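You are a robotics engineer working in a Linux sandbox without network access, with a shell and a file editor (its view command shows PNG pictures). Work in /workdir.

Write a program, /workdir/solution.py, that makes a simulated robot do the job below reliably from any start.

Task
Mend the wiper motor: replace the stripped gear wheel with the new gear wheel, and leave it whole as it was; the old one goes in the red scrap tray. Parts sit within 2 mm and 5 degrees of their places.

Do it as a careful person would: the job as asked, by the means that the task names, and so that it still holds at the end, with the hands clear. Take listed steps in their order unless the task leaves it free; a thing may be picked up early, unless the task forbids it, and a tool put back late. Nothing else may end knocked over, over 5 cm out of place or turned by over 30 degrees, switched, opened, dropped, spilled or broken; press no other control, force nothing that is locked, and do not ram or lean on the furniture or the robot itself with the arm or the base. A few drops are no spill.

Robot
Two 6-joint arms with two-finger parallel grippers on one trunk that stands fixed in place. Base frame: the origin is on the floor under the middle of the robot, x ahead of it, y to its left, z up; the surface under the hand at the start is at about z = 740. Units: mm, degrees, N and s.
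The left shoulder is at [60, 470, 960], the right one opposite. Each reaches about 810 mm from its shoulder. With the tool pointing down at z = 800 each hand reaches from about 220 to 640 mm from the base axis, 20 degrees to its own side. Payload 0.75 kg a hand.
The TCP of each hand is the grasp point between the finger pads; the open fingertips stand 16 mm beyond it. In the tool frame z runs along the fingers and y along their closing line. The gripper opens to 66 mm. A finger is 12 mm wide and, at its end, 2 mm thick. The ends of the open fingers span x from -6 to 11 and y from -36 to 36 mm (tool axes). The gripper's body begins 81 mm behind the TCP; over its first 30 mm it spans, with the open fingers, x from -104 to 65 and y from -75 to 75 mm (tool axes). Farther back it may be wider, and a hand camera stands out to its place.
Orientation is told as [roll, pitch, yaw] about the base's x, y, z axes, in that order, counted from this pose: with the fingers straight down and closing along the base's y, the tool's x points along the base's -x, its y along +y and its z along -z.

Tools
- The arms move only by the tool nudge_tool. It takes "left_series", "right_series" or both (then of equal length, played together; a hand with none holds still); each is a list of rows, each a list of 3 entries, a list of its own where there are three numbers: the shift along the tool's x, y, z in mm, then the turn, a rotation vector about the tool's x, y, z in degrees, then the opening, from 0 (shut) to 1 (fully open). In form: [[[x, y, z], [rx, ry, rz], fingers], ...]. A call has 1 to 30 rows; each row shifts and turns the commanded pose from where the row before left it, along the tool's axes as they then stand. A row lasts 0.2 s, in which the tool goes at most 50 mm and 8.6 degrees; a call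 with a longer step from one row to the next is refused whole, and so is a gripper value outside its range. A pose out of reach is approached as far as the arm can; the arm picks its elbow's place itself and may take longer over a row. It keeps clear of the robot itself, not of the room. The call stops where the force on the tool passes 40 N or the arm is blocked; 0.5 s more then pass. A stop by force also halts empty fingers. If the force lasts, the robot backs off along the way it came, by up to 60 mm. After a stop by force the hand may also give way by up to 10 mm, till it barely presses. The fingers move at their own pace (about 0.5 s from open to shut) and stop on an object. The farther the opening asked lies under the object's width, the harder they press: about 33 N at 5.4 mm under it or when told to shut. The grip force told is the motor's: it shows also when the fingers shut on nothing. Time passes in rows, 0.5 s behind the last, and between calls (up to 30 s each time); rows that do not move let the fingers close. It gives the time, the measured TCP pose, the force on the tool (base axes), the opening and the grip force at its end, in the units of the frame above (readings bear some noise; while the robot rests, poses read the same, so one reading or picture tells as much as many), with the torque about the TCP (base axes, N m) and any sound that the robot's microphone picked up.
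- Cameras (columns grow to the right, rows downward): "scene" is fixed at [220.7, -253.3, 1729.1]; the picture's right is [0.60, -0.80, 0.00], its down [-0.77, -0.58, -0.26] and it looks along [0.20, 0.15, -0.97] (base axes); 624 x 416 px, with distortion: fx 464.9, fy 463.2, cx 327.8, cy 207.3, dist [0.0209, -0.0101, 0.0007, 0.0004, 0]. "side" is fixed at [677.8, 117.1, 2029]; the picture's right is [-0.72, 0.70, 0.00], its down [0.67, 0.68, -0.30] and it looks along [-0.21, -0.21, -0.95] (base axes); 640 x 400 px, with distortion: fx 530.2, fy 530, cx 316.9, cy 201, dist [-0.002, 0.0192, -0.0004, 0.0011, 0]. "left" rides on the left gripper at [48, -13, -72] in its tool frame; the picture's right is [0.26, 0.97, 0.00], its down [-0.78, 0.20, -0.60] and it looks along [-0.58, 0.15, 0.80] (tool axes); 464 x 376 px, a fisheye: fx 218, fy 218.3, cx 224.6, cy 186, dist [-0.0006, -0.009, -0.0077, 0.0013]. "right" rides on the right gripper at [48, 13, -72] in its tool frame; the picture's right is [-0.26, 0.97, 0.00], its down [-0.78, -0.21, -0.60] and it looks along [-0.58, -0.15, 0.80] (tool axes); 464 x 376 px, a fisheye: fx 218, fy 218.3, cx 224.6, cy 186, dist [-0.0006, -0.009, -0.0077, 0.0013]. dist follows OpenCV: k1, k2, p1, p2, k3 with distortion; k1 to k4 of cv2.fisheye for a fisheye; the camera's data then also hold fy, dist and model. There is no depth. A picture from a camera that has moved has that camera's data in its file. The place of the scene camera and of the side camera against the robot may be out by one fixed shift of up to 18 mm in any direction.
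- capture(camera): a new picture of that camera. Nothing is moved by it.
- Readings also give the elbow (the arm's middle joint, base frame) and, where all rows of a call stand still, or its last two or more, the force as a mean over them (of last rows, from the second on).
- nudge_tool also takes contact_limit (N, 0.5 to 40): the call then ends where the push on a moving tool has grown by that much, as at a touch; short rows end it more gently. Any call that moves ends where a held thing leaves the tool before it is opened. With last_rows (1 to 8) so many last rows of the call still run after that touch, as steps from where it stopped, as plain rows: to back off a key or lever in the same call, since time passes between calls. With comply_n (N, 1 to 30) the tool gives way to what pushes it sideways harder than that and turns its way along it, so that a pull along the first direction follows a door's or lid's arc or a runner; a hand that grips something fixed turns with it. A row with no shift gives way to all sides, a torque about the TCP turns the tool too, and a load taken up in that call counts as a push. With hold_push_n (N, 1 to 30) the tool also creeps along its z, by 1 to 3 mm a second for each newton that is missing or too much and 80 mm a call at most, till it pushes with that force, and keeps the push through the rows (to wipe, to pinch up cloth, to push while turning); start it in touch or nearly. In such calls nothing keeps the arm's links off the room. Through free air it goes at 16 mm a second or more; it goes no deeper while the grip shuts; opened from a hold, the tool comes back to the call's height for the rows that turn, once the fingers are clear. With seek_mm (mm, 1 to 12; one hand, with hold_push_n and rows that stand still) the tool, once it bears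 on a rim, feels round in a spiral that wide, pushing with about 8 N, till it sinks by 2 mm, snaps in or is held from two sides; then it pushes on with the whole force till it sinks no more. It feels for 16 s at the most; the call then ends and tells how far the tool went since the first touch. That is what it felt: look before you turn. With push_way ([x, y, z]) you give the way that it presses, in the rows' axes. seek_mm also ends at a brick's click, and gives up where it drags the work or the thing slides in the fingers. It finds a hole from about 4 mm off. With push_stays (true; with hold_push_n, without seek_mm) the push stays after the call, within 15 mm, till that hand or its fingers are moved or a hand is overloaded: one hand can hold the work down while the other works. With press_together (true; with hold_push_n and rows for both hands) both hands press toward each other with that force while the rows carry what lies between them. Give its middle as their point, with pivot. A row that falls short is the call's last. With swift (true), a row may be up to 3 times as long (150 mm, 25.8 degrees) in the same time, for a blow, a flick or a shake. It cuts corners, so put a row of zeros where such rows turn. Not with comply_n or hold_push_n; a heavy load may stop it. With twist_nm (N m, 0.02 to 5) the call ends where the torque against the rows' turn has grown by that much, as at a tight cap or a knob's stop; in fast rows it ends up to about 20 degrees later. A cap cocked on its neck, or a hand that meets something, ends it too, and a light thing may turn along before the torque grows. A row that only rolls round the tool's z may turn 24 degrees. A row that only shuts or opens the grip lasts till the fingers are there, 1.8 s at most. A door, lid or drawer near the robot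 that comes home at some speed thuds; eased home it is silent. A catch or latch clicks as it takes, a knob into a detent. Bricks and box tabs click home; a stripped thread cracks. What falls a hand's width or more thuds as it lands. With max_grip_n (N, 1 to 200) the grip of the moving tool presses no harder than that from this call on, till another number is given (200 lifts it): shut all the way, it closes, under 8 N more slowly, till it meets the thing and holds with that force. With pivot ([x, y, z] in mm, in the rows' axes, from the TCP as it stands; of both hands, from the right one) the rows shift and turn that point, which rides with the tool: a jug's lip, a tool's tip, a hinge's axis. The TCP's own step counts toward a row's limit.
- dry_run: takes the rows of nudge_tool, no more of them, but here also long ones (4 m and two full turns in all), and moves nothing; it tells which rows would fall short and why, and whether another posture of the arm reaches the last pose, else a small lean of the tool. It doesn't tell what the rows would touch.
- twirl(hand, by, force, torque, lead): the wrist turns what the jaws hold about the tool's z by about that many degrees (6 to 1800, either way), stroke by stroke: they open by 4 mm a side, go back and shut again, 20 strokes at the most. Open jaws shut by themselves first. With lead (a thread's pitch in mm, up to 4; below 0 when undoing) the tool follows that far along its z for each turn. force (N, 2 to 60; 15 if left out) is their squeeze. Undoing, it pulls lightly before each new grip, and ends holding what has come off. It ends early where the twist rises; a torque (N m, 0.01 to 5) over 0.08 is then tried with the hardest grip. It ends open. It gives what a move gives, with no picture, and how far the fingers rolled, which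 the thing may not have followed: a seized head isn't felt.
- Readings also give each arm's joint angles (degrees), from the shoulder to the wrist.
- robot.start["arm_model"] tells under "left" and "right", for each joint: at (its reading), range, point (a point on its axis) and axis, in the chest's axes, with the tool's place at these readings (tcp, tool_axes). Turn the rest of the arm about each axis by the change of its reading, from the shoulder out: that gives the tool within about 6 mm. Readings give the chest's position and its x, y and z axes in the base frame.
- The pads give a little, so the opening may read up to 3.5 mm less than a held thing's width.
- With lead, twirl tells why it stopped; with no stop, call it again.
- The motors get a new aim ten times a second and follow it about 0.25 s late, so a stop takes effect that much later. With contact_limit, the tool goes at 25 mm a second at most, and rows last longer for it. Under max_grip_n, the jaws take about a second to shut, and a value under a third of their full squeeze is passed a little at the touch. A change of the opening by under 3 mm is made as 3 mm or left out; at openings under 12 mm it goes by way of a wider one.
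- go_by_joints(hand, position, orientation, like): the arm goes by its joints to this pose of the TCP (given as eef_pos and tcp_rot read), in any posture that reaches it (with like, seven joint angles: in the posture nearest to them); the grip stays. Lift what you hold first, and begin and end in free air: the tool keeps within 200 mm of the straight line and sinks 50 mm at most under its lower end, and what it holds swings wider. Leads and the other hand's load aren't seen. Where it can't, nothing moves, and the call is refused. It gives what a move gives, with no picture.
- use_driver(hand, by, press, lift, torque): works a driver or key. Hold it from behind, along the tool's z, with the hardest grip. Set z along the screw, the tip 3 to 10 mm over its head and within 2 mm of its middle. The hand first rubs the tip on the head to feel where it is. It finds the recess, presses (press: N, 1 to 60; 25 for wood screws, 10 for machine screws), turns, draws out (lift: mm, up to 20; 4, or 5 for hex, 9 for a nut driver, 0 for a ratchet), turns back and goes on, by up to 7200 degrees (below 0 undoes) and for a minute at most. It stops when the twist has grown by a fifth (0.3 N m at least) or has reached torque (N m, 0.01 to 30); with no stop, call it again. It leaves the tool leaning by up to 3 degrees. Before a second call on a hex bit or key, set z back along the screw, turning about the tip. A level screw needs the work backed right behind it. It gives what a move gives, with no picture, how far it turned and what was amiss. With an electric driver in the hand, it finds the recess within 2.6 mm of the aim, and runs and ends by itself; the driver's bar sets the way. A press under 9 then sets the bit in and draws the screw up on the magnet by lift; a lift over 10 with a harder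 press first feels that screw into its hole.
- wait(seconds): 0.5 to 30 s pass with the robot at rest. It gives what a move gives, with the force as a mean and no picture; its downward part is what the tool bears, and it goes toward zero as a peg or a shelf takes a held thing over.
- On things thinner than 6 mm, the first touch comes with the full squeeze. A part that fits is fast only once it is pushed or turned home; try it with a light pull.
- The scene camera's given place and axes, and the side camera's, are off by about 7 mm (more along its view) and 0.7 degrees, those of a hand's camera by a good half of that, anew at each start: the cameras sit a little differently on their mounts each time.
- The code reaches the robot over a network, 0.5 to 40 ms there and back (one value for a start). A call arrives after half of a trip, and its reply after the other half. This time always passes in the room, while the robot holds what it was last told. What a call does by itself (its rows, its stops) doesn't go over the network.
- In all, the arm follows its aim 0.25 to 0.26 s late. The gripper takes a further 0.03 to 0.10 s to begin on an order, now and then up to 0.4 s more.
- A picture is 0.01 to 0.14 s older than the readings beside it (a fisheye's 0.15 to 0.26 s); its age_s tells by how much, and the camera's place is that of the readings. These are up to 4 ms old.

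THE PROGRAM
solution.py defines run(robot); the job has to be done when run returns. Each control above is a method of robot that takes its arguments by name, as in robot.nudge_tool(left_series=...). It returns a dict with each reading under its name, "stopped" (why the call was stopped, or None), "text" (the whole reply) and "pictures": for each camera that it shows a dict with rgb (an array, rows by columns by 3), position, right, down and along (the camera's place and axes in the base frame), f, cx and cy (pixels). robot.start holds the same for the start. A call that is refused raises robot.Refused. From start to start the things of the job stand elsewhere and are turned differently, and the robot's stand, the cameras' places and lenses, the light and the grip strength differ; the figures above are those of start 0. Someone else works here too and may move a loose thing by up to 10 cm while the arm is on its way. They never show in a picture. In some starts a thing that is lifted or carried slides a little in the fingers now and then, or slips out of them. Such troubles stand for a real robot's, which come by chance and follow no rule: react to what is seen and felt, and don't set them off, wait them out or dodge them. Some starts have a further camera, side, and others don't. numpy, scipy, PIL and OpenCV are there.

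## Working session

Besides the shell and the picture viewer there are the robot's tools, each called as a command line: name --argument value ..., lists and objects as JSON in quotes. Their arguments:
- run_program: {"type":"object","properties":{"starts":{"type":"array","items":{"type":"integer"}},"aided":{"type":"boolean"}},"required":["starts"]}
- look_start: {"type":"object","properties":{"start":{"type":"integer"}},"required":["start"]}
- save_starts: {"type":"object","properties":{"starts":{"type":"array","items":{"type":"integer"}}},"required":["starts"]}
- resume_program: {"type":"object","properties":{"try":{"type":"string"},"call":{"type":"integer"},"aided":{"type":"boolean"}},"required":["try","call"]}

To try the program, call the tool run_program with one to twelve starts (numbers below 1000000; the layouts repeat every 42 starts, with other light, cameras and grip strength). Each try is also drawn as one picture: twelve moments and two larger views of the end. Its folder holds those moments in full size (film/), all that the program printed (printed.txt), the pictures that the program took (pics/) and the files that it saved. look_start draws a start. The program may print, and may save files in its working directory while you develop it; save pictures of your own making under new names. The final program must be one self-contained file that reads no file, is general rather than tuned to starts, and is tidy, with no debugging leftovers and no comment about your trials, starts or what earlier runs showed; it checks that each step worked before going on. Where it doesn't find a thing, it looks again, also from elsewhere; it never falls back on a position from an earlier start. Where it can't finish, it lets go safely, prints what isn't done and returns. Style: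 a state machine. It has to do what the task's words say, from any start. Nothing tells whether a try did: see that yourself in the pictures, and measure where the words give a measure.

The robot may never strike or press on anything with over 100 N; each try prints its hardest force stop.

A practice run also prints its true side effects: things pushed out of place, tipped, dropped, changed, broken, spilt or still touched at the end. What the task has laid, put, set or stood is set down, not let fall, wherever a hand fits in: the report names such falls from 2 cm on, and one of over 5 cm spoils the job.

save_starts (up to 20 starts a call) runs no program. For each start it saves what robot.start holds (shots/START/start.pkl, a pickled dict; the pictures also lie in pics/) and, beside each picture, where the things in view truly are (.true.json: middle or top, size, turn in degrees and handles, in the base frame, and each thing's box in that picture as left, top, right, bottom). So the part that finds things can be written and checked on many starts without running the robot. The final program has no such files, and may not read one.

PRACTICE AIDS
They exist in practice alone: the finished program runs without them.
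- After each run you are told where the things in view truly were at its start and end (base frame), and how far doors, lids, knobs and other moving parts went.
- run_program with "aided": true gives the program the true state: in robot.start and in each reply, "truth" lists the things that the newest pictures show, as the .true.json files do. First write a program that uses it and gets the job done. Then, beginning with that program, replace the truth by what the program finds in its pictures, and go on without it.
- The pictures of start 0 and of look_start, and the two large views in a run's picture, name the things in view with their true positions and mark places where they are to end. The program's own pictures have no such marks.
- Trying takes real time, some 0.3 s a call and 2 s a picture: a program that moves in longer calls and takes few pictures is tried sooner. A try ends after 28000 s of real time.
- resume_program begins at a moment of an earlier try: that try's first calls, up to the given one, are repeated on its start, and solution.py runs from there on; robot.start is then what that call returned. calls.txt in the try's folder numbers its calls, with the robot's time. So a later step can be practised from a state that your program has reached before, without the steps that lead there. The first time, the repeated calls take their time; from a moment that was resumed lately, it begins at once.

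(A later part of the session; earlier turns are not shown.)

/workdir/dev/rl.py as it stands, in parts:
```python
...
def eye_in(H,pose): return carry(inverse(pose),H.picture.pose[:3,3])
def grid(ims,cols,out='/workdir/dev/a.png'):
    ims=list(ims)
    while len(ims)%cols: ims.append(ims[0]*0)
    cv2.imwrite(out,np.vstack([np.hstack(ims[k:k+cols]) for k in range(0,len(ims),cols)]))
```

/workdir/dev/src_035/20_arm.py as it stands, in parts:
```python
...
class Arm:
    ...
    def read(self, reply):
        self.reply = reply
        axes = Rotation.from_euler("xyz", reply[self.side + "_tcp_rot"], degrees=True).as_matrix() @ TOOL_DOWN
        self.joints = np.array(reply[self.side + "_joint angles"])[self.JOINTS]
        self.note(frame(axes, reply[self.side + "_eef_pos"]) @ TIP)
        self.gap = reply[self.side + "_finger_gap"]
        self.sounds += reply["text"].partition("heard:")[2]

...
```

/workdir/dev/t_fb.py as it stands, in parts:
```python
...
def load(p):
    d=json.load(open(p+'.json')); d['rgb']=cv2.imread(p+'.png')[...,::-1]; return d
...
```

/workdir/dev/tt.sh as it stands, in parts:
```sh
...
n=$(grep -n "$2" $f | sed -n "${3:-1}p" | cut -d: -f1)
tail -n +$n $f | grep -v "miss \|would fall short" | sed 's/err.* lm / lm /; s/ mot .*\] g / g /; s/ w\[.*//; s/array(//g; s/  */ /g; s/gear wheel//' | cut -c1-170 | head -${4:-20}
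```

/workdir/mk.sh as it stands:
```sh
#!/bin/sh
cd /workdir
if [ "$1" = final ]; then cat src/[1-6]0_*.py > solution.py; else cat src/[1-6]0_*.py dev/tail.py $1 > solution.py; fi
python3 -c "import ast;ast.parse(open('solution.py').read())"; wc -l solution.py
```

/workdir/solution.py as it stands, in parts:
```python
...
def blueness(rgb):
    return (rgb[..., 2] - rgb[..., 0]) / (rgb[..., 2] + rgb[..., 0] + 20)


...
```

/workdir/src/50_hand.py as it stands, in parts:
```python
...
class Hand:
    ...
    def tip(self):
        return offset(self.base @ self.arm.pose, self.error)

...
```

View /workdir/runs/038_start42018/film.png

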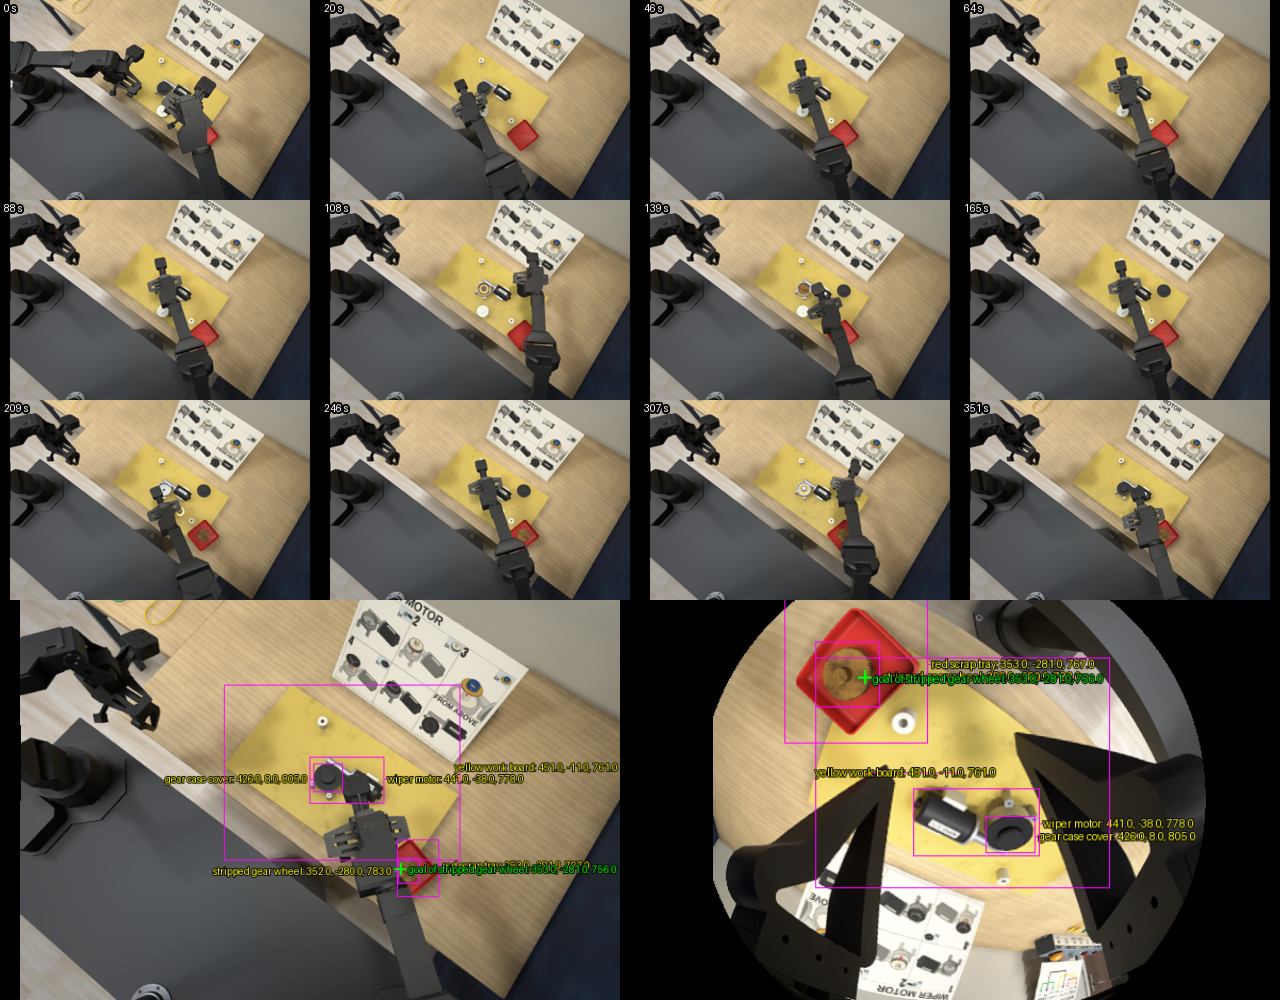

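```bash
cd /workdir && sed -n 38,85p runs/038_start42018/calls.txt | tr '\n' ';'; echo; python3 - <<'EOF'
import json,glob
for f in sorted(glob.glob('/workdir/runs/038_start42018/pics/*_right.json'))[9:34]:
    d=json.load(open(f)); print(f[-14:-11],[round(v,1) for v in d['position']],end='; ')
EOF
echo; grep -h "push -\|push [1-9]" runs/03[2-7]*/trace.txt | awk '{for(i=1;i<=NF;i++) if($i=="push") print $(i+1)}' | sort -n | uniq -c | tr '\n' ';'; ./mk.sh
```

```text
38 40.0 s nudge_tool;39 40.0 s capture;40 42.6 s nudge_tool;41 42.6 s capture;42 46.0 s nudge_tool;43 46.0 s capture;44 49.6 s nudge_tool;45 49.6 s capture;46 53.1 s nudge_tool;47 53.1 s capture;48 56.3 s nudge_tool;49 57.4 s nudge_tool;50 59.0 s nudge_tool;51 61.1 s nudge_tool;52 63.8 s nudge_tool;53 63.8 s capture;54 64.2 s dry_run;55 64.2 s dry_run;56 64.2 s dry_run;57 65.3 s nudge_tool;58 66.8 s nudge_tool;59 66.8 s capture;60 69.6 s nudge_tool;61 69.6 s capture;62 71.6 s nudge_tool;63 71.6 s capture;64 72.9 s nudge_tool;65 72.9 s capture;66 75.5 s nudge_tool;67 75.5 s capture;68 78.9 s nudge_tool;69 78.9 s capture;70 82.4 s nudge_tool;71 82.4 s capture;72 86.0 s nudge_tool;73 86.0 s capture;74 86.0 s capture;75 88.1 s dry_run;76 88.2 s dry_run;77 88.2 s dry_run;78 88.2 s dry_run;79 89.7 s nudge_tool;80 93.0 s nudge_tool;81 93.0 s capture;82 96.0 s nudge_tool;83 96.0 s capture;84 98.4 s nudge_tool;85 98.4 s capture;
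031 [289.4, -258.4, 950.1]; 038 [377.0, -47.3, 899.7]; 040 [380.2, -37.7, 885.2]; 042 [380.5, -38.1, 881.6]; 045 [380.5, -38.0, 881.3]; 047 [379.9, -38.6, 882.3]; 050 [379.3, -38.6, 884.0]; 052 [379.2, -39.0, 884.5]; 055 [378.9, -39.2, 884.8]; 062 [375.9, -43.7, 915.4]; 069 [377.1, -42.4, 907.3]; 072 [379.5, -41.3, 885.5]; 074 [380.7, -39.4, 881.8]; 076 [380.5, -39.2, 881.8]; 079 [380.1, -39.4, 882.7]; 081 [379.6, -39.9, 884.0]; 084 [380.0, -40.5, 886.1]; 086 [381.1, -37.8, 901.9]; 087 [381.1, -37.9, 901.8]; 095 [483.5, -160.6, 910.2]; 098 [486.7, -159.9, 846.4]; 100 [489.4, -159.6, 843.1]; 109 [502.8, -176.4, 920.9]; 115 [378.1, -43.6, 899.9]; 118 [378.7, -40.1, 879.8]; 
      1 -24.999999999999986;      1 -19.99999999999999;      2 -14.999999999999996;      3 -14.999999999999993;      4 -9.999999999999998;      5 -9.999999999999996;      1 -9.999999999999995;      1 -9.999999999999993;      1 -9.999999999999984;      1 -5.0;      6 -4.999999999999999;      8 -4.999999999999998;      4 -4.999999999999997;      2 -4.9999999999999964;      2 -4.999999999999993;      1 -4.999999999999992;    888 -0.0;      1 4.999999999999979;      1 4.9999999999999805;      1 4.999999999999983;      3 4.999999999999984;      1 4.999999999999985;      2 4.999999999999986;      2 4.999999999999987;      1 4.999999999999988;      1 4.9999999999999885;      8 4.999999999999989;      8 4.99999999999999;      5 4.999999999999991;      5 4.999999999999992;      3 4.999999999999993;      2 4.999999999999995;      1 4.999999999999996;      1 9.999999999999957;      1 9.999999999999961;      1 9.999999999999966;      3 9.999999999999968;      1 9.99999999999997;      2 9.999999999999972;      2 9.999999999999973;      1 9.999999999999975;      6 9.999999999999979;      6 9.99999999999998;      2 9.999999999999982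;      3 9.999999999999984;      2 9.999999999999986;      1 14.999999999999936;      1 14.999999999999941;      1 14.999999999999948;      1 14.999999999999952;      1 14.99999999999996;      3 14.999999999999966;      4 14.999999999999968;      1 14.999999999999972;      2 14.999999999999973;      1 14.999999999999977;      1 14.999999999999979;      1 19.999999999999932;      5 19.999999999999957;      1 24.999999999999947;1659 solution.py
```

run_program --starts '[42018]' --aided true

```text
start 42018: the program ran to its end; ended at 345 s after 315 calls; force stops 0; side effects: none; picture: runs/039_start42018/film.png
truly, at the start (base frame, mm): new gear wheel middle [332.0, -53.0, 779.0], turned -122.0 degrees; gear case cover middle [427.0, 9.0, 805.0], turned -90.0 degrees; scrap top [353.0, -280.0, 756.0], turned -16.0 degrees; wiper motor middle [442.0, -37.0, 778.0], turned -90.0 degrees; red scrap tray middle [353.0, -280.0, 767.0], turned -16.0 degrees; yellow work board middle [452.0, -10.0, 761.0], turned -90.0 degrees
truly, at the end (base frame, mm): new gear wheel middle [428.0, 11.0, 783.0], turned -132.0 degrees; gear case cover middle [428.0, 10.0, 805.0], turned -89.0 degrees; stripped gear wheel middle [354.0, -278.0, 783.0], turned -108.0 degrees; scrap top [353.0, -280.0, 756.0], turned -16.0 degrees; red scrap tray middle [353.0, -280.0, 767.0], turned -16.0 degrees; wiper motor middle [442.0, -36.0, 778.0], turned -91.0 degrees; yellow work board middle [452.0, -10.0, 761.0], turned -90.0 degrees
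done: the motor is mended and the old wheel is scrapped
appr:cov park:cov appr:con park:con appr:str scra:str appr:new inse:new appr:con inse:con appr:cov inse:cov with:cov looks 115
```

```bash
cd /workdir && cat > dev/t_pull.py <<'EOF'
import re,sys,glob,numpy as np
for pre in sys.argv[1:]:
  for f in sorted(glob.glob(f'runs/{pre}*/trace.txt')):
    L=open(f).read().split('\n'); out=[];on=False;push=None
    for l in L:
        if l.startswith('=='):
            if on and out: break
            on=l.startswith('== draw_out cover')
        m=re.search(r'push (\S+) drift',l)
        if m and m.group(1)!='None': push=round(float(m.group(1)))
        m=re.search(r' draw_out tip.* F \[([^\]]*)\].* foot \[([^\]]*)\].* g\[.*?(\d+)\]/(\d+)',l)
        if on and m: out.append('%d:F%.0f z%.1f/%s t%s'%(push,float(m.group(1).split()[2]),float(m.group(2).split()[2]),m.group(3),m.group(4)))
    if len(out)>2: print(f.split('/')[1],' | '.join(out))
EOF
python3 dev/t_pull.py 02[5-9]_ 03; grep -n "== draw_out cover" -A16 runs/039_start42018/trace.txt | sed 's/err.* lm / lm /; s/ mot .*\] F / F /; s/  */ /g' | cut -c1-220
```

```text
030_start33 0:F-6 z13.4/806 t2 | -5:F-5 z14.3/807 t2 | -10:F1 z40.0/825 t4 | -10:F1 z35.3/824 t4
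032_start102 0:F-3 z13.6/807 t2 | -5:F0 z28.7/821 t3 | -5:F0 z28.8/821 t3
032_start75 0:F-6 z12.9/806 t1 | -5:F0 z20.8/813 t3 | -5:F0 z21.2/813 t3
032_start77 0:F-10 z12.8/806 t1 | -5:F-5 z13.1/806 t1 | -10:F-7 z13.8/807 t2 | -15:F0 z40.0/823 t4 | -15:F0 z34.0/823 t4
032_start83 0:F-2 z14.5/807 t2 | 0:F-0 z22.2/815 t2 | 0:F-0 z22.8/815 t2
034_start108 0:F-8 z12.8/805 t1 | -5:F-5 z13.7/806 t2 | -10:F-5 z14.0/806 t2 | -15:F0 z43.0/825 t4 | -15:F0 z34.4/824 t4
034_start110 0:F-4 z13.1/806 t1 | -5:F1 z28.7/819 t3 | -5:F1 z28.5/819 t3
034_start111 0:F-6 z14.3/808 t2 | -5:F-7 z14.6/809 t3 | -10:F0 z38.1/826 t5 | -10:F0 z36.1/824 t4
035_start200 0:F-7 z13.6/806 t2 | -5:F1 z31.5/823 t4 | -5:F1 z32.1/823 t4
035_start201 0:F-0 z15.3/808 t1 | 0:F1 z24.5/817 t2 | 0:F1 z25.0/817 t2
035_start202 0:F-5 z12.9/806 t1 | -5:F-6 z13.9/807 t2 | -10:F2 z41.9/826 t6 | -10:F2 z38.3/825 t6
035_start205 0:F-2 z15.0/808 t2 | 0:F1 z23.5/815 t6 | 0:F1 z23.2/815 t6
035_start206 0:F-6 z12.8/805 t1 | -5:F1 z29.5/821 t3 | -5:F1 z29.1/821 t2
035_start207 0:F-8 z12.7/806 t1 | -5:F-2 z12.9/805 t1 | -10:F-8 z13.1/806 t2 | -15:F-5 z14.5/808 t2 | -20:F-3 z15.3/808 t2 | -25:F1 z41.4/823 t4 | -25:F1 z30.7/822 t4
035_start208 0:F-7 z12.6/805 t1 | -5:F-6 z13.8/806 t2 | -10:F-5 z15.2/807 t2 | -15:F1 z38.9/824 t4 | -15:F1 z33.9/824 t4
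035_start210 0:F-7 z12.9/806 t1 | -5:F2 z31.4/824 t3 | -5:F2 z31.9/824 t3
035_start211 0:F-7 z12.8/806 t1 | -5:F-5 z13.4/806 t2 | -10:F-7 z15.8/808 t2 | 0:F-7 z15.6/808 t2 | -5:F-6 z16.8/809 t3 | -10:F1 z40.1/824 t5 | -10:F1 z34.9/824 t5
037_start42002 0:F-1 z14.6/807 t1 | 0:F-0 z22.8/815 t1 | 0:F-0 z22.9/815 t1
037_start42003 0:F-5 z13.1/806 t1 | -5:F-5 z13.6/807 t2 | -10:F-4 z13.9/807 t2 | -15:F-7 z16.6/809 t3 | 0:F-6 z17.4/809 t3 | -5:F0 z28.9/820 t3 | -5:F0 z28.2/820 t3
037_start42006 0:F-8 z12.6/805 t1 | -5:F-5 z13.7/806 t2 | -10:F0 z32.1/823 t3 | -10:F0 z31.8/822 t3
037_start42009 0:F-6 z13.5/806 t2 | -5:F-2 z13.6/806 t2 | -10:F-7 z16.7/809 t3 | 0:F-6 z18.8/811 t4 | 0:F-7 z17.6/810 t3 | -5:F1 z33.8/825 t5 | -5:F1 z33.9/824 t5
039_start42018 0:F-5 z13.8/807 t2 | -5:F-6 z14.1/808 t2 | -10:F-5 z14.5/808 t2 | -15:F-6 z16.2/809 t3 | -20:F0 z43.2/825 t4 | -20:F0 z37.5/825 t4
33:== draw_out cover t 39.5
34- miss [-1.3 -1.7 -7.4 -0.7 0.5 -0.1] p 2.5 push -0.0 drift [0.07, 0.18, 0.07, 0.02, -0.19, 0.03] heave 3.3
35-12 c41 draw_out tip [ -1.2 -1. 810.4] lm 0.85/62 F [-0.2 -0.1 -4.6] g 36.5 cov foot [-1. -0.9 13.8] ax [0.4 0.7] hold [-0.2 -0.2 1. ] [-15.1 -0.4] [] g[426, 8, 807]/2 w[441, -37, 780]/2
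36- miss [-1.4 -1.1 -9.4 -0.6 0.6 -0. ] p 2.5 push -4.999999999999997 drift [0.07, 0.18, 0.07, 0.02, -0.19, 0.03] heave 3.3
37-13 c43 draw_out tip [ -1.2 -1.3 810.7] lm 0.85/62 F [ 0.1 -1.1 -5.7] g 36.5 cov foot [-1.1 -1. 14.1] ax [0.5 0.7] hold [-0.2 -0.2 1. ] [-15.1 -0.4] [] g[426, 8, 808]/2 w[441, -38, 780]/2
38- miss [-0.7 -0.8 -9.4 -0.5 0.6 -0.2] p 2.5 push -9.999999999999995 drift [0.07, 0.18, 0.07, 0.02, -0.19, 0.03] heave 3.3
39-14 c45 draw_out tip [ -0.8 -1.6 811.2] lm 0.84/59 F [ 3.7 4.7 -4.9] g 36.5 cov foot [-0.9 -1.2 14.5] ax [0.6 0.5] hold [-0.2 -0.2 1. ] [-15.1 -0.4] [] g[426, 8, 808]/2 w[441, -38, 780]/2
40- miss [-1. -1.6 -7.8 -0.8 0.5 -0.2] p 2.5 push -14.999999999999991 drift [0.07, 0.18, 0.07, 0.02, -0.19, 0.03] heave 3.3
41-15 c47 draw_out tip [ -1.1 -2.1 812.9] lm 0.82/55 F [-0.2 -1.7 -5.5] g 36.5 cov foot [-1.3 -1.7 16.2] ax [0.6 0.6] hold [-0.2 -0.2 1. ] [-15.1 -0.4] [] g[426, 7, 809]/3 w[441, -38, 781]/3
42- REPLY 48 heard: pop
43- miss [ 3.3 2.7 8.6 0.8 -0.7 -0.1] p 2.5 push -19.99999999999999 drift [0.07, 0.18, 0.07, 0.02, -0.19, 0.03] heave 3.3
44-16 c49 draw_out tip [ 4.7 3.2 839.9] lm 0.90/95 F [-0.3 0.5 0.3] g 36.5 cov foot [ 4.5 4.4 43.2] ax [-1.4 -1.6] hold [-0.2 -0.2 1. ] [-15.1 -0.4] [] g[431, 12, 825]/4 w[442, -36, 778]/1
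45-17 c50 draw_out tip [ 3.9 2.2 834.2] lm 0.92/89 F [-0.3 0.5 0.3] g 36.5 cov foot [ 4. 4.1 37.5] ax [-1.6 -2.2] hold [-0.9 0.3 1.2] [-13.9 -0.6] [('cov', 0.95)] g[431, 12, 825]/4 w[442, -36, 778]/1
46-== park cover t 55.6
47- miss [-1.4 -1.5 -2. -0.3 0.2 0.1] p 12 push None drift [0.07, 0.21, -0.28, 0.02, -0.11, 0.03] heave 3.2
48- miss [ 0.3 1.7 -1.3 0.1 0.2 -0.1] p 25.0 push None drift [0.04, -0.06, 0.09, -0.11, -0.27, 0.02] heave 3.2
49-18 c57 park tip [ 117.6 -166.2 836.8] lm 1.00/0 F [-3.9 -2.3 -0.4] g 36.5 cov foot [ 118.2 -165.3 42.9] ax [-1.1 0.8] hold [-0.4 0.2 1.6] [-12.8 -0.7] [('cov', 0.98)] g[547, -158, 829]/1 w[442, -36, 778]/1
```

```bash
cd /workdir && grep -l "blocked" runs/*/printed.txt runs/*/trace.txt 2>/dev/null | cut -d/ -f2 | uniq | tr '\n' ' '; echo; grep -h -B3 "blocked" runs/0[123]*/trace.txt | sed 's/err.* lm / lm /; s/ mot .*\] F / F /; s/  */ /g' | cut -c1-190 | head -50; python3 - <<'EOF'
import pickle,numpy as np
np.set_printoptions(suppress=True,precision=1,linewidth=200)
for r in ('039_start42018','035_start207','037_start42003'):
    M=pickle.load(open(f'/workdir/runs/{r}/moves.pkl','rb'))
    for m in [m for m in M if m['tag']=='draw_out'][:7]:
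        print(r,round(m['reach']),m['push'],'q0',m['q0'],'goal-q0',m['goal']-m['q0'],'q1-q0',m['q1']-m['q0'],'heave %.1f'%m['heave'])
EOF
```

```text
021_start16 038_start42018 021_start16 
18 c42 draw_out tip [ -1.1 -1.4 809.7] lm 0.89/59 F [ 3.9 6.7 -3.7] g 37.0 cov foot [-0.9 -0.8 14. ] ax [0.2 0.5] hold [-0.4 -0.1 0. ] [-14.8 -0.2] [] g[376, 7, 807]/2 w[391, -38, 780]/2
 miss [-0.3 -0.5 -9.6 -0.3 0.3 0. ] p 2.5 push -19.999999999999986 drift [0.11, 0.01, 0.48, 0.41, -0.51, -0.16] heave 3.7
19 c44 draw_out tip [ -0.8 -1.7 810.1] lm 0.88/56 F [ 1.7 2.8 -6.6] g 37.0 cov foot [-0.8 -0.9 14.4] ax [0.3 0.2] hold [-0.4 -0.1 0. ] [-14.8 -0.2] [] g[376, 7, 807]/2 w[391, -38, 780]/2
 REPLY 45 heard: pop | stops so far: 1 | stopped in row 11 (right hand): the arm was blocked; the commanded pose is now the measured one
039_start42018 609 [0. 0. 0.] q0 [51.9 50.  57.4  0.2 59.5  1.5] goal-q0 [-0.  -0.8 -0.5  0.   1.3 -0. ] q1-q0 [ 0.  -0.  -0.6 -0.1  1.4  0.1] heave 3.3
039_start42018 608 [0. 0. 5.] q0 [51.9 50.1 56.7  0.1 61.   1.7] goal-q0 [-0.1 -1.1  0.4  0.1 -0.  -0.1] q1-q0 [-0.1 -0.1  0.1  0.2  0.1 -0.1] heave 3.3
039_start42018 608 [ 0.  0. 10.] q0 [51.8 50.  56.8  0.3 61.   1.7] goal-q0 [-0.  -1.1  0.4  0.  -0.1 -0. ] q1-q0 [-0.1 -0.1  0.   0.1 -0.   0.1] heave 3.3
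039_start42018 608 [ 0.  0. 15.] q0 [51.8 49.9 56.8  0.3 60.9  1.9] goal-q0 [ 0.  -1.   0.1 -0.2  0.2  0.1] q1-q0 [ 0.1 -0.1 -0.3 -0.3  0.6  0.4] heave 3.3
039_start42018 608 [ 0.  0. 20.] q0 [51.9 49.9 56.6 -0.1 61.5  2.4] goal-q0 [ 0.  -0.9  0.2 -0.1 -0.2  0.1] q1-q0 [-0.  -1.3 -0.5 -0.2 -0.1  0.2] heave 3.3
039_start42018 612 [0. 0. 0.] q0 [51.7 51.3 56.3  0.5 59.4  1.8] goal-q0 [-0.  -0.8 -0.5  0.   1.3 -0. ] q1-q0 [-0.  -0.5 -0.4  0.2  1.3 -0.2] heave 3.2
039_start42018 612 [0. 0. 0.] q0 [51.7 51.  55.8  0.6 60.8  1.7] goal-q0 [ 0.  -0.8 -0.4 -0.2  0.7  0.1] q1-q0 [-0.  -0.4 -0.4 -0.1  0.7 -0.1] heave 3.2
035_start207 564 [0. 0. 0.] q0 [49.7 40.8 74.9  0.6 48.5  4.1] goal-q0 [-0.  -0.9 -0.4 -0.   1.3  0. ] q1-q0 [-0.  -0.  -0.3  0.1  0.8 -0.2] heave 3.1
035_start207 563 [0. 0. 5.] q0 [49.7 40.7 74.7  0.7 49.3  4. ] goal-q0 [-0.  -1.1  0.1 -0.   0.5 -0. ] q1-q0 [-0.  -0.   0.2  0.1 -0.4 -0.1] heave 3.1
035_start207 563 [ 0.  0. 10.] q0 [49.7 40.7 75.   0.8 48.9  4. ] goal-q0 [ 0.  -1.1  0.  -0.1  0.5  0.1] q1-q0 [ 0.1 -0.1 -0.1 -0.2  0.4  0.4] heave 3.1
035_start207 562 [ 0.  0. 15.] q0 [49.7 40.6 74.9  0.6 49.3  4.4] goal-q0 [-0.  -1.  -0.   0.   0.5  0. ] q1-q0 [-0.1 -0.1 -0.4  0.1  0.6  0.1] heave 3.1
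035_start207 563 [ 0.  0. 20.] q0 [49.6 40.5 74.6  0.7 49.9  4.6] goal-q0 [ 0.1 -1.  -0.  -0.2  0.4  0.2] q1-q0 [ 0.  -0.1  0.  -0.1 -0.3  0.1] heave 3.1
035_start207 564 [ 0.  0. 25.] q0 [49.7 40.4 74.7  0.6 49.5  4.8] goal-q0 [ 0.  -0.8 -0.3 -0.1  0.7  0.1] q1-q0 [ 0.2 -1.4 -0.5 -0.2  0.3  0.3] heave 3.1
035_start207 563 [0. 0. 0.] q0 [49.6 41.4 75.2  1.  47.8  3.5] goal-q0 [-0.  -0.9 -0.4 -0.   1.3  0. ] q1-q0 [-0.1 -0.4 -0.7  0.2  1.5 -0.2] heave 2.9
037_start42003 604 [0. 0. 0.] q0 [52.1 49.  59.2  0.9 56.7  5.6] goal-q0 [-0.  -0.8 -0.5  0.   1.3 -0. ] q1-q0 [ 0.   0.1 -0.5  0.1  1.  -0. ] heave 3.0
037_start42003 603 [0. 0. 5.] q0 [52.1 49.  58.8  0.9 57.7  5.6] goal-q0 [-0.  -1.   0.1  0.   0.4 -0. ] q1-q0 [-0.  -0.  -0.1  0.1  0.2 -0. ] heave 3.0
037_start42003 603 [ 0.  0. 10.] q0 [52.1 49.  58.7  1.  57.9  5.7] goal-q0 [-0.  -1.1  0.2 -0.   0.2 -0. ] q1-q0 [-0.  -0.1 -0.   0.   0.1  0.1] heave 3.0
037_start42003 603 [ 0.  0. 15.] q0 [52.1 48.9 58.8  1.  58.   5.9] goal-q0 [-0.  -1.1  0.2 -0.1  0.2  0. ] q1-q0 [-0.1  0.1 -0.6  0.1  0.7  0.2] heave 3.0
037_start42003 604 [0. 0. 0.] q0 [52.  48.9 58.3  0.9 58.7  6.2] goal-q0 [ 0.1 -0.7 -0.  -0.3 -0.   0.2] q1-q0 [ 0.1  0.1 -0.2 -0.4  0.1  0.6] heave 3.0
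037_start42003 604 [0. 0. 5.] q0 [52.2 49.  58.   0.6 58.9  6.8] goal-q0 [ 0.2 -0.7  0.  -0.3 -0.2  0.3] q1-q0 [ 0.1 -0.9 -0.2 -0.3 -0.4  0.5] heave 3.0
037_start42003 604 [0. 0. 0.] q0 [52.  50.  59.1  1.2 56.1  5.6] goal-q0 [-0.  -0.8 -0.5  0.   1.3 -0. ] q1-q0 [ 0.  -0.8 -0.7 -0.1  1.5 -0.1] heave 3.0
```

```bash
cd /workdir && ./mk.sh final && cmp solution.py dev/final_036.py && echo same; cat > dev/discs.py <<'EOF'
"""montage: for each run, the last hand picture that shows the blue hub uncovered at the case (before the cover is fetched)"""
import sys,glob,json,cv2,numpy as np
exec(open('/workdir/dev/final_036.py').read())
tiles=[]
for pre in sys.argv[1:]:
  for d in sorted(glob.glob(f'/workdir/runs/{pre}*')):
    best=None
    for f in sorted(glob.glob(d+'/pics/*_right.png'))[::-1]:
        rgb=cv2.imread(f)[...,::-1].astype(np.float32)
        m=((blueness(rgb)>0.25)&(rgb[...,2]>70)).astype(np.uint8); m[275:]=0; m[:, :120]=0; m[:,330:]=0; m[:60]=0
        n,lab,st,c=cv2.connectedComponentsWithStats(m)
        if n>1 and st[1:,4].max()>600:
            k=1+st[1:,4].argmax(); x,y=c[k].astype(int)
            t=cv2.copyMakeBorder(cv2.imread(f),100,100,100,100,0)[y+100-85:y+100+65,x+100-90:x+100+90]
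            t=cv2.resize(t,(204,170)); cv2.putText(t,d[-6:].lstrip('t')+' '+f[-13:-10],(2,12),0,0.45,(0,0,255),1); tiles.append(t); break
    else: print('none',d)
while len(tiles)%6: tiles.append(tiles[0]*0)
cv2.imwrite('/workdir/dev/a.png',np.vstack([np.hstack(tiles[i:i+6]) for i in range(0,len(tiles),6)]))
EOF
python3 dev/discs.py 036_ 038_
```

```text
1588 solution.py
same
```

View /workdir/dev/a.png

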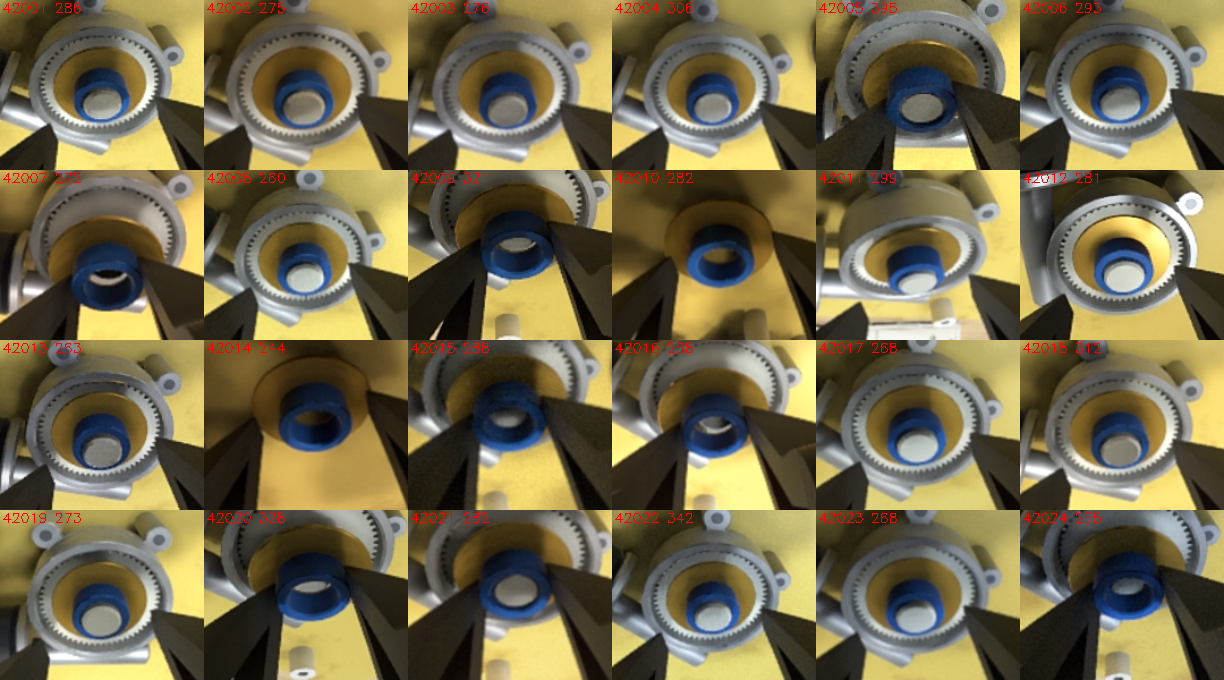

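run_program --starts '[42025,42026,42027,42028,42029,42030,42031,42032,42033,42034,42035,42036]' --aided false

```text
start 42025: the program ran to its end; ended at 124 s after 110 calls; force stops 0; side effects: none; picture: runs/040_start42025/film.png
truly, at the start (base frame, mm): new gear wheel middle [326.0, -232.0, 779.0], turned -160.0 degrees; gear case cover middle [427.0, -41.0, 805.0], turned -90.0 degrees; scrap top [469.0, -270.0, 756.0], turned 10.0 degrees; wiper motor middle [442.0, -87.0, 778.0], turned -90.0 degrees; yellow work board middle [452.0, -60.0, 761.0], turned -90.0 degrees; red scrap tray middle [469.0, -270.0, 767.0], turned 10.0 degrees
truly, at the end (base frame, mm): new gear wheel middle [326.0, -232.0, 779.0], turned -160.0 degrees; contact disc middle [355.0, 29.0, 758.0], turned 174.0 degrees; gear case cover middle [357.0, -131.0, 762.0], turned -89.0 degrees; stripped gear wheel middle [427.0, -41.0, 783.0], turned -91.0 degrees; scrap top [469.0, -270.0, 756.0], turned 10.0 degrees; wiper motor middle [441.0, -87.0, 778.0], turned -90.0 degrees; red scrap tray middle [469.0, -270.0, 767.0], turned 10.0 degrees; yellow work board middle [452.0, -60.0, 761.0], turned -90.0 degrees
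stopped: stopped in row 7 (right hand): the held thing left the tool; the commanded pose is now the measured one
cannot go on (Failed): the contact disc is not to be found
not done: the new gear wheel is not in its place; the contact disc is not in its place; the cover is not in its place; the stripped gear wheel is not in the scrap tray

start 42026: the program ran to its end; ended at 316 s after 294 calls; force stops 0; side effects: none; picture: runs/040_start42026/film.png
truly, at the start (base frame, mm): new gear wheel middle [335.0, -169.0, 779.0], turned 60.0 degrees; gear case cover middle [427.0, -41.0, 805.0], turned -90.0 degrees; scrap top [507.0, -265.0, 756.0], turned -90.0 degrees; wiper motor middle [442.0, -87.0, 778.0], turned -90.0 degrees; yellow work board middle [452.0, -60.0, 761.0], turned -90.0 degrees; red scrap tray middle [507.0, -265.0, 767.0], turned -90.0 degrees
truly, at the end (base frame, mm): new gear wheel middle [426.0, -41.0, 783.0], turned 61.0 degrees; gear case cover middle [427.0, -41.0, 805.0], turned -91.0 degrees; stripped gear wheel middle [506.0, -265.0, 783.0], turned -119.0 degrees; scrap top [507.0, -265.0, 756.0], turned -90.0 degrees; wiper motor middle [441.0, -87.0, 778.0], turned -90.0 degrees; yellow work board middle [452.0, -60.0, 761.0], turned -90.0 degrees; red scrap tray middle [507.0, -265.0, 767.0], turned -90.0 degrees
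done: the motor is mended and the old wheel is scrapped

start 42027: the program ran to its end; ended at 358 s after 326 calls; force stops 0; side effects: none; picture: runs/040_start42027/film.png
truly, at the start (base frame, mm): new gear wheel middle [323.0, -174.0, 779.0], turned 10.0 degrees; gear case cover middle [427.0, 9.0, 805.0], turned -90.0 degrees; scrap top [507.0, -215.0, 756.0], turned -90.0 degrees; wiper motor middle [442.0, -37.0, 778.0], turned -90.0 degrees; yellow work board middle [452.0, -10.0, 761.0], turned -90.0 degrees; red scrap tray middle [507.0, -215.0, 767.0], turned -90.0 degrees
truly, at the end (base frame, mm): new gear wheel middle [428.0, 10.0, 783.0], turned -21.0 degrees; gear case cover middle [428.0, 10.0, 805.0], turned -90.0 degrees; stripped gear wheel middle [507.0, -214.0, 783.0], turned -109.0 degrees; scrap top [507.0, -215.0, 756.0], turned -90.0 degrees; wiper motor middle [442.0, -36.0, 778.0], turned -91.0 degrees; red scrap tray middle [507.0, -215.0, 767.0], turned -90.0 degrees; yellow work board middle [452.0, -10.0, 761.0], turned -90.0 degrees
done: the motor is mended and the old wheel is scrapped

start 42028: the program ran to its end; ended at 348 s after 321 calls; force stops 0; side effects: none; picture: runs/040_start42028/film.png
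truly, at the start (base frame, mm): new gear wheel middle [320.0, -266.0, 779.0], turned -72.0 degrees; gear case cover middle [377.0, 9.0, 805.0], turned -90.0 degrees; scrap top [457.0, -215.0, 756.0], turned -90.0 degrees; wiper motor middle [392.0, -37.0, 778.0], turned -90.0 degrees; yellow work board middle [402.0, -10.0, 761.0], turned -90.0 degrees; red scrap tray middle [457.0, -215.0, 767.0], turned -90.0 degrees
truly, at the end (base frame, mm): new gear wheel middle [377.0, 9.0, 783.0], turned -54.0 degrees; gear case cover middle [377.0, 9.0, 805.0], turned -90.0 degrees; stripped gear wheel middle [456.0, -215.0, 783.0], turned -121.0 degrees; scrap top [457.0, -215.0, 756.0], turned -90.0 degrees; red scrap tray middle [457.0, -215.0, 767.0], turned -90.0 degrees; wiper motor middle [392.0, -37.0, 778.0], turned -91.0 degrees; yellow work board middle [402.0, -10.0, 761.0], turned -90.0 degrees
done: the motor is mended and the old wheel is scrapped

start 42029: the program ran to its end; ended at 325 s after 305 calls; force stops 0; side effects: none; picture: runs/040_start42029/film.png
truly, at the start (base frame, mm): new gear wheel middle [317.0, -251.0, 779.0], turned 104.0 degrees; gear case cover middle [377.0, 9.0, 805.0], turned -90.0 degrees; scrap top [457.0, -215.0, 756.0], turned -90.0 degrees; wiper motor middle [392.0, -37.0, 778.0], turned -90.0 degrees; yellow work board middle [402.0, -10.0, 761.0], turned -90.0 degrees; red scrap tray middle [457.0, -215.0, 767.0], turned -90.0 degrees
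truly, at the end (base frame, mm): new gear wheel middle [378.0, 10.0, 783.0], turned 125.0 degrees; gear case cover middle [378.0, 10.0, 805.0], turned -89.0 degrees; stripped gear wheel middle [456.0, -214.0, 783.0], turned -122.0 degrees; scrap top [457.0, -215.0, 756.0], turned -90.0 degrees; wiper motor middle [392.0, -36.0, 778.0], turned -91.0 degrees; red scrap tray middle [457.0, -215.0, 767.0], turned -90.0 degrees; yellow work board middle [402.0, -10.0, 761.0], turned -90.0 degrees
done: the motor is mended and the old wheel is scrapped

start 42030: the program ran to its end; ended at 336 s after 308 calls; force stops 0; side effects: none; picture: runs/040_start42030/film.png
truly, at the start (base frame, mm): new gear wheel middle [327.0, -272.0, 779.0], turned -21.0 degrees; gear case cover middle [427.0, -41.0, 805.0], turned -90.0 degrees; scrap top [507.0, -265.0, 756.0], turned -90.0 degrees; wiper motor middle [442.0, -87.0, 778.0], turned -90.0 degrees; yellow work board middle [452.0, -60.0, 761.0], turned -90.0 degrees; red scrap tray middle [507.0, -265.0, 767.0], turned -90.0 degrees
truly, at the end (base frame, mm): new gear wheel middle [428.0, -40.0, 783.0], turned -20.0 degrees; gear case cover middle [428.0, -40.0, 805.0], turned -89.0 degrees; stripped gear wheel middle [508.0, -264.0, 783.0], turned -110.0 degrees; scrap top [507.0, -265.0, 756.0], turned -90.0 degrees; wiper motor middle [442.0, -86.0, 778.0], turned -91.0 degrees; yellow work board middle [452.0, -60.0, 761.0], turned -90.0 degrees; red scrap tray middle [507.0, -265.0, 767.0], turned -90.0 degrees
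done: the motor is mended and the old wheel is scrapped

start 42031: the program ran to its end; ended at 324 s after 293 calls; force stops 0; side effects: none; picture: runs/040_start42031/film.png
truly, at the start (base frame, mm): new gear wheel middle [306.0, -233.0, 779.0], turned 95.0 degrees; gear case cover middle [377.0, 9.0, 805.0], turned -90.0 degrees; scrap top [457.0, -215.0, 756.0], turned -90.0 degrees; wiper motor middle [392.0, -37.0, 778.0], turned -90.0 degrees; yellow work board middle [402.0, -10.0, 761.0], turned -90.0 degrees; red scrap tray middle [457.0, -215.0, 767.0], turned -90.0 degrees; wiper motor leaflet middle [731.0, -62.0, 873.0], turned -97.0 degrees
truly, at the end (base frame, mm): new gear wheel middle [377.0, 9.0, 783.0], turned 116.0 degrees; gear case cover middle [377.0, 9.0, 805.0], turned -90.0 degrees; stripped gear wheel middle [457.0, -217.0, 783.0], turned -123.0 degrees; scrap top [457.0, -215.0, 756.0], turned -90.0 degrees; wiper motor middle [391.0, -37.0, 778.0], turned -91.0 degrees; red scrap tray middle [457.0, -215.0, 767.0], turned -90.0 degrees; yellow work board middle [402.0, -10.0, 761.0], turned -90.0 degrees; wiper motor leaflet middle [731.0, -62.0, 873.0], turned -97.0 degrees
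done: the motor is mended and the old wheel is scrapped

start 42032: the program ran to its end; ended at 311 s after 292 calls; force stops 0; side effects: none; picture: runs/040_start42032/film.png
truly, at the start (base frame, mm): new gear wheel middle [293.0, -217.0, 779.0], turned -54.0 degrees; gear case cover middle [327.0, 9.0, 805.0], turned -90.0 degrees; scrap top [407.0, -215.0, 756.0], turned -90.0 degrees; wiper motor middle [342.0, -37.0, 778.0], turned -90.0 degrees; yellow work board middle [352.0, -10.0, 761.0], turned -90.0 degrees; red scrap tray middle [407.0, -215.0, 767.0], turned -90.0 degrees
truly, at the end (base frame, mm): new gear wheel middle [327.0, 10.0, 783.0], turned -43.0 degrees; gear case cover middle [327.0, 9.0, 805.0], turned -89.0 degrees; stripped gear wheel middle [405.0, -216.0, 783.0], turned -111.0 degrees; scrap top [407.0, -215.0, 756.0], turned -90.0 degrees; wiper motor middle [341.0, -37.0, 778.0], turned -91.0 degrees; red scrap tray middle [407.0, -215.0, 767.0], turned -90.0 degrees; yellow work board middle [352.0, -10.0, 761.0], turned -90.0 degrees; wiper motor leaflet middle [715.0, 19.0, 873.0], turned -93.0 degrees
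done: the motor is mended and the old wheel is scrapped

start 42033: the program ran to its end; ended at 374 s after 344 calls; force stops 0; side effects: none; picture: runs/040_start42033/film.png
truly, at the start (base frame, mm): new gear wheel middle [309.0, -256.0, 779.0], turned 103.0 degrees; gear case cover middle [377.0, 9.0, 805.0], turned -90.0 degrees; scrap top [457.0, -215.0, 756.0], turned -90.0 degrees; wiper motor middle [392.0, -37.0, 778.0], turned -90.0 degrees; yellow work board middle [402.0, -10.0, 761.0], turned -90.0 degrees; red scrap tray middle [457.0, -215.0, 767.0], turned -90.0 degrees; wiper motor leaflet middle [714.0, 48.0, 873.0], turned -90.0 degrees
truly, at the end (base frame, mm): new gear wheel middle [377.0, 9.0, 783.0], turned 124.0 degrees; gear case cover middle [377.0, 9.0, 805.0], turned -89.0 degrees; stripped gear wheel middle [456.0, -216.0, 783.0], turned -121.0 degrees; scrap top [457.0, -215.0, 756.0], turned -90.0 degrees; wiper motor middle [391.0, -37.0, 778.0], turned -91.0 degrees; red scrap tray middle [457.0, -215.0, 767.0], turned -90.0 degrees; yellow work board middle [402.0, -10.0, 761.0], turned -90.0 degrees
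done: the motor is mended and the old wheel is scrapped

start 42034: the program ran to its end; ended at 327 s after 308 calls; force stops 0; side effects: none; picture: runs/040_start42034/film.png
truly, at the start (base frame, mm): new gear wheel middle [321.0, -53.0, 779.0], turned 166.0 degrees; gear case cover middle [427.0, -41.0, 805.0], turned -90.0 degrees; scrap top [507.0, -265.0, 756.0], turned -90.0 degrees; wiper motor middle [442.0, -87.0, 778.0], turned -90.0 degrees; yellow work board middle [452.0, -60.0, 761.0], turned -90.0 degrees; red scrap tray middle [507.0, -265.0, 767.0], turned -90.0 degrees
truly, at the end (base frame, mm): new gear wheel middle [428.0, -40.0, 783.0], turned 156.0 degrees; gear case cover middle [428.0, -40.0, 805.0], turned -90.0 degrees; stripped gear wheel middle [508.0, -264.0, 783.0], turned -120.0 degrees; scrap top [507.0, -265.0, 756.0], turned -90.0 degrees; wiper motor middle [442.0, -86.0, 778.0], turned -91.0 degrees; yellow work board middle [452.0, -60.0, 761.0], turned -90.0 degrees; red scrap tray middle [507.0, -265.0, 767.0], turned -90.0 degrees
done: the motor is mended and the old wheel is scrapped

start 42035: the program ran to its end; ended at 322 s after 294 calls; force stops 0; side effects: none; picture: runs/040_start42035/film.png
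truly, at the start (base frame, mm): new gear wheel middle [321.0, -279.0, 779.0], turned -26.0 degrees; gear case cover middle [427.0, -41.0, 805.0], turned -90.0 degrees; scrap top [507.0, -265.0, 756.0], turned -90.0 degrees; wiper motor middle [442.0, -87.0, 778.0], turned -90.0 degrees; yellow work board middle [452.0, -60.0, 761.0], turned -90.0 degrees; red scrap tray middle [507.0, -265.0, 767.0], turned -90.0 degrees
truly, at the end (base frame, mm): new gear wheel middle [428.0, -41.0, 783.0], turned -17.0 degrees; gear case cover middle [428.0, -41.0, 805.0], turned -88.0 degrees; stripped gear wheel middle [506.0, -264.0, 783.0], turned -118.0 degrees; scrap top [507.0, -265.0, 756.0], turned -90.0 degrees; wiper motor middle [442.0, -87.0, 778.0], turned -91.0 degrees; yellow work board middle [452.0, -60.0, 761.0], turned -90.0 degrees; red scrap tray middle [507.0, -265.0, 767.0], turned -90.0 degrees
done: the motor is mended and the old wheel is scrapped

start 42036: the program ran to its end; ended at 313 s after 300 calls; force stops 0; side effects: none; picture: runs/040_start42036/film.png
truly, at the start (base frame, mm): new gear wheel middle [286.0, -206.0, 779.0], turned 28.0 degrees; gear case cover middle [377.0, 9.0, 805.0], turned -90.0 degrees; scrap top [457.0, -215.0, 756.0], turned -90.0 degrees; wiper motor middle [392.0, -37.0, 778.0], turned -90.0 degrees; red scrap tray middle [457.0, -215.0, 767.0], turned -90.0 degrees; yellow work board middle [402.0, -10.0, 761.0], turned -90.0 degrees
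truly, at the end (base frame, mm): new gear wheel middle [377.0, 9.0, 783.0], turned 37.0 degrees; gear case cover middle [377.0, 9.0, 805.0], turned -92.0 degrees; stripped gear wheel middle [455.0, -214.0, 783.0], turned -110.0 degrees; scrap top [457.0, -215.0, 756.0], turned -90.0 degrees; wiper motor middle [391.0, -37.0, 778.0], turned -90.0 degrees; red scrap tray middle [457.0, -215.0, 767.0], turned -90.0 degrees; yellow work board middle [402.0, -10.0, 761.0], turned -90.0 degrees
done: the motor is mended and the old wheel is scrapped
```

```bash
cd /workdir && cmp solution.py dev/final_036.py && python3 - <<'EOF'
import glob,cv2,numpy as np
fs=sorted(glob.glob('/workdir/runs/040_start42025/pics/*_right.png'))[-16:]
T=[]
for f in fs:
    t=cv2.imread(f)[:300,40:430]; t=cv2.resize(t,(325,250)); cv2.putText(t,f[-13:-10],(2,14),0,0.5,(0,0,255),1); T.append(t)
cv2.imwrite('/workdir/dev/a.png',np.vstack([np.hstack(T[i:i+4]) for i in range(0,16,4)]))
EOF
```

```text
(no output)
```

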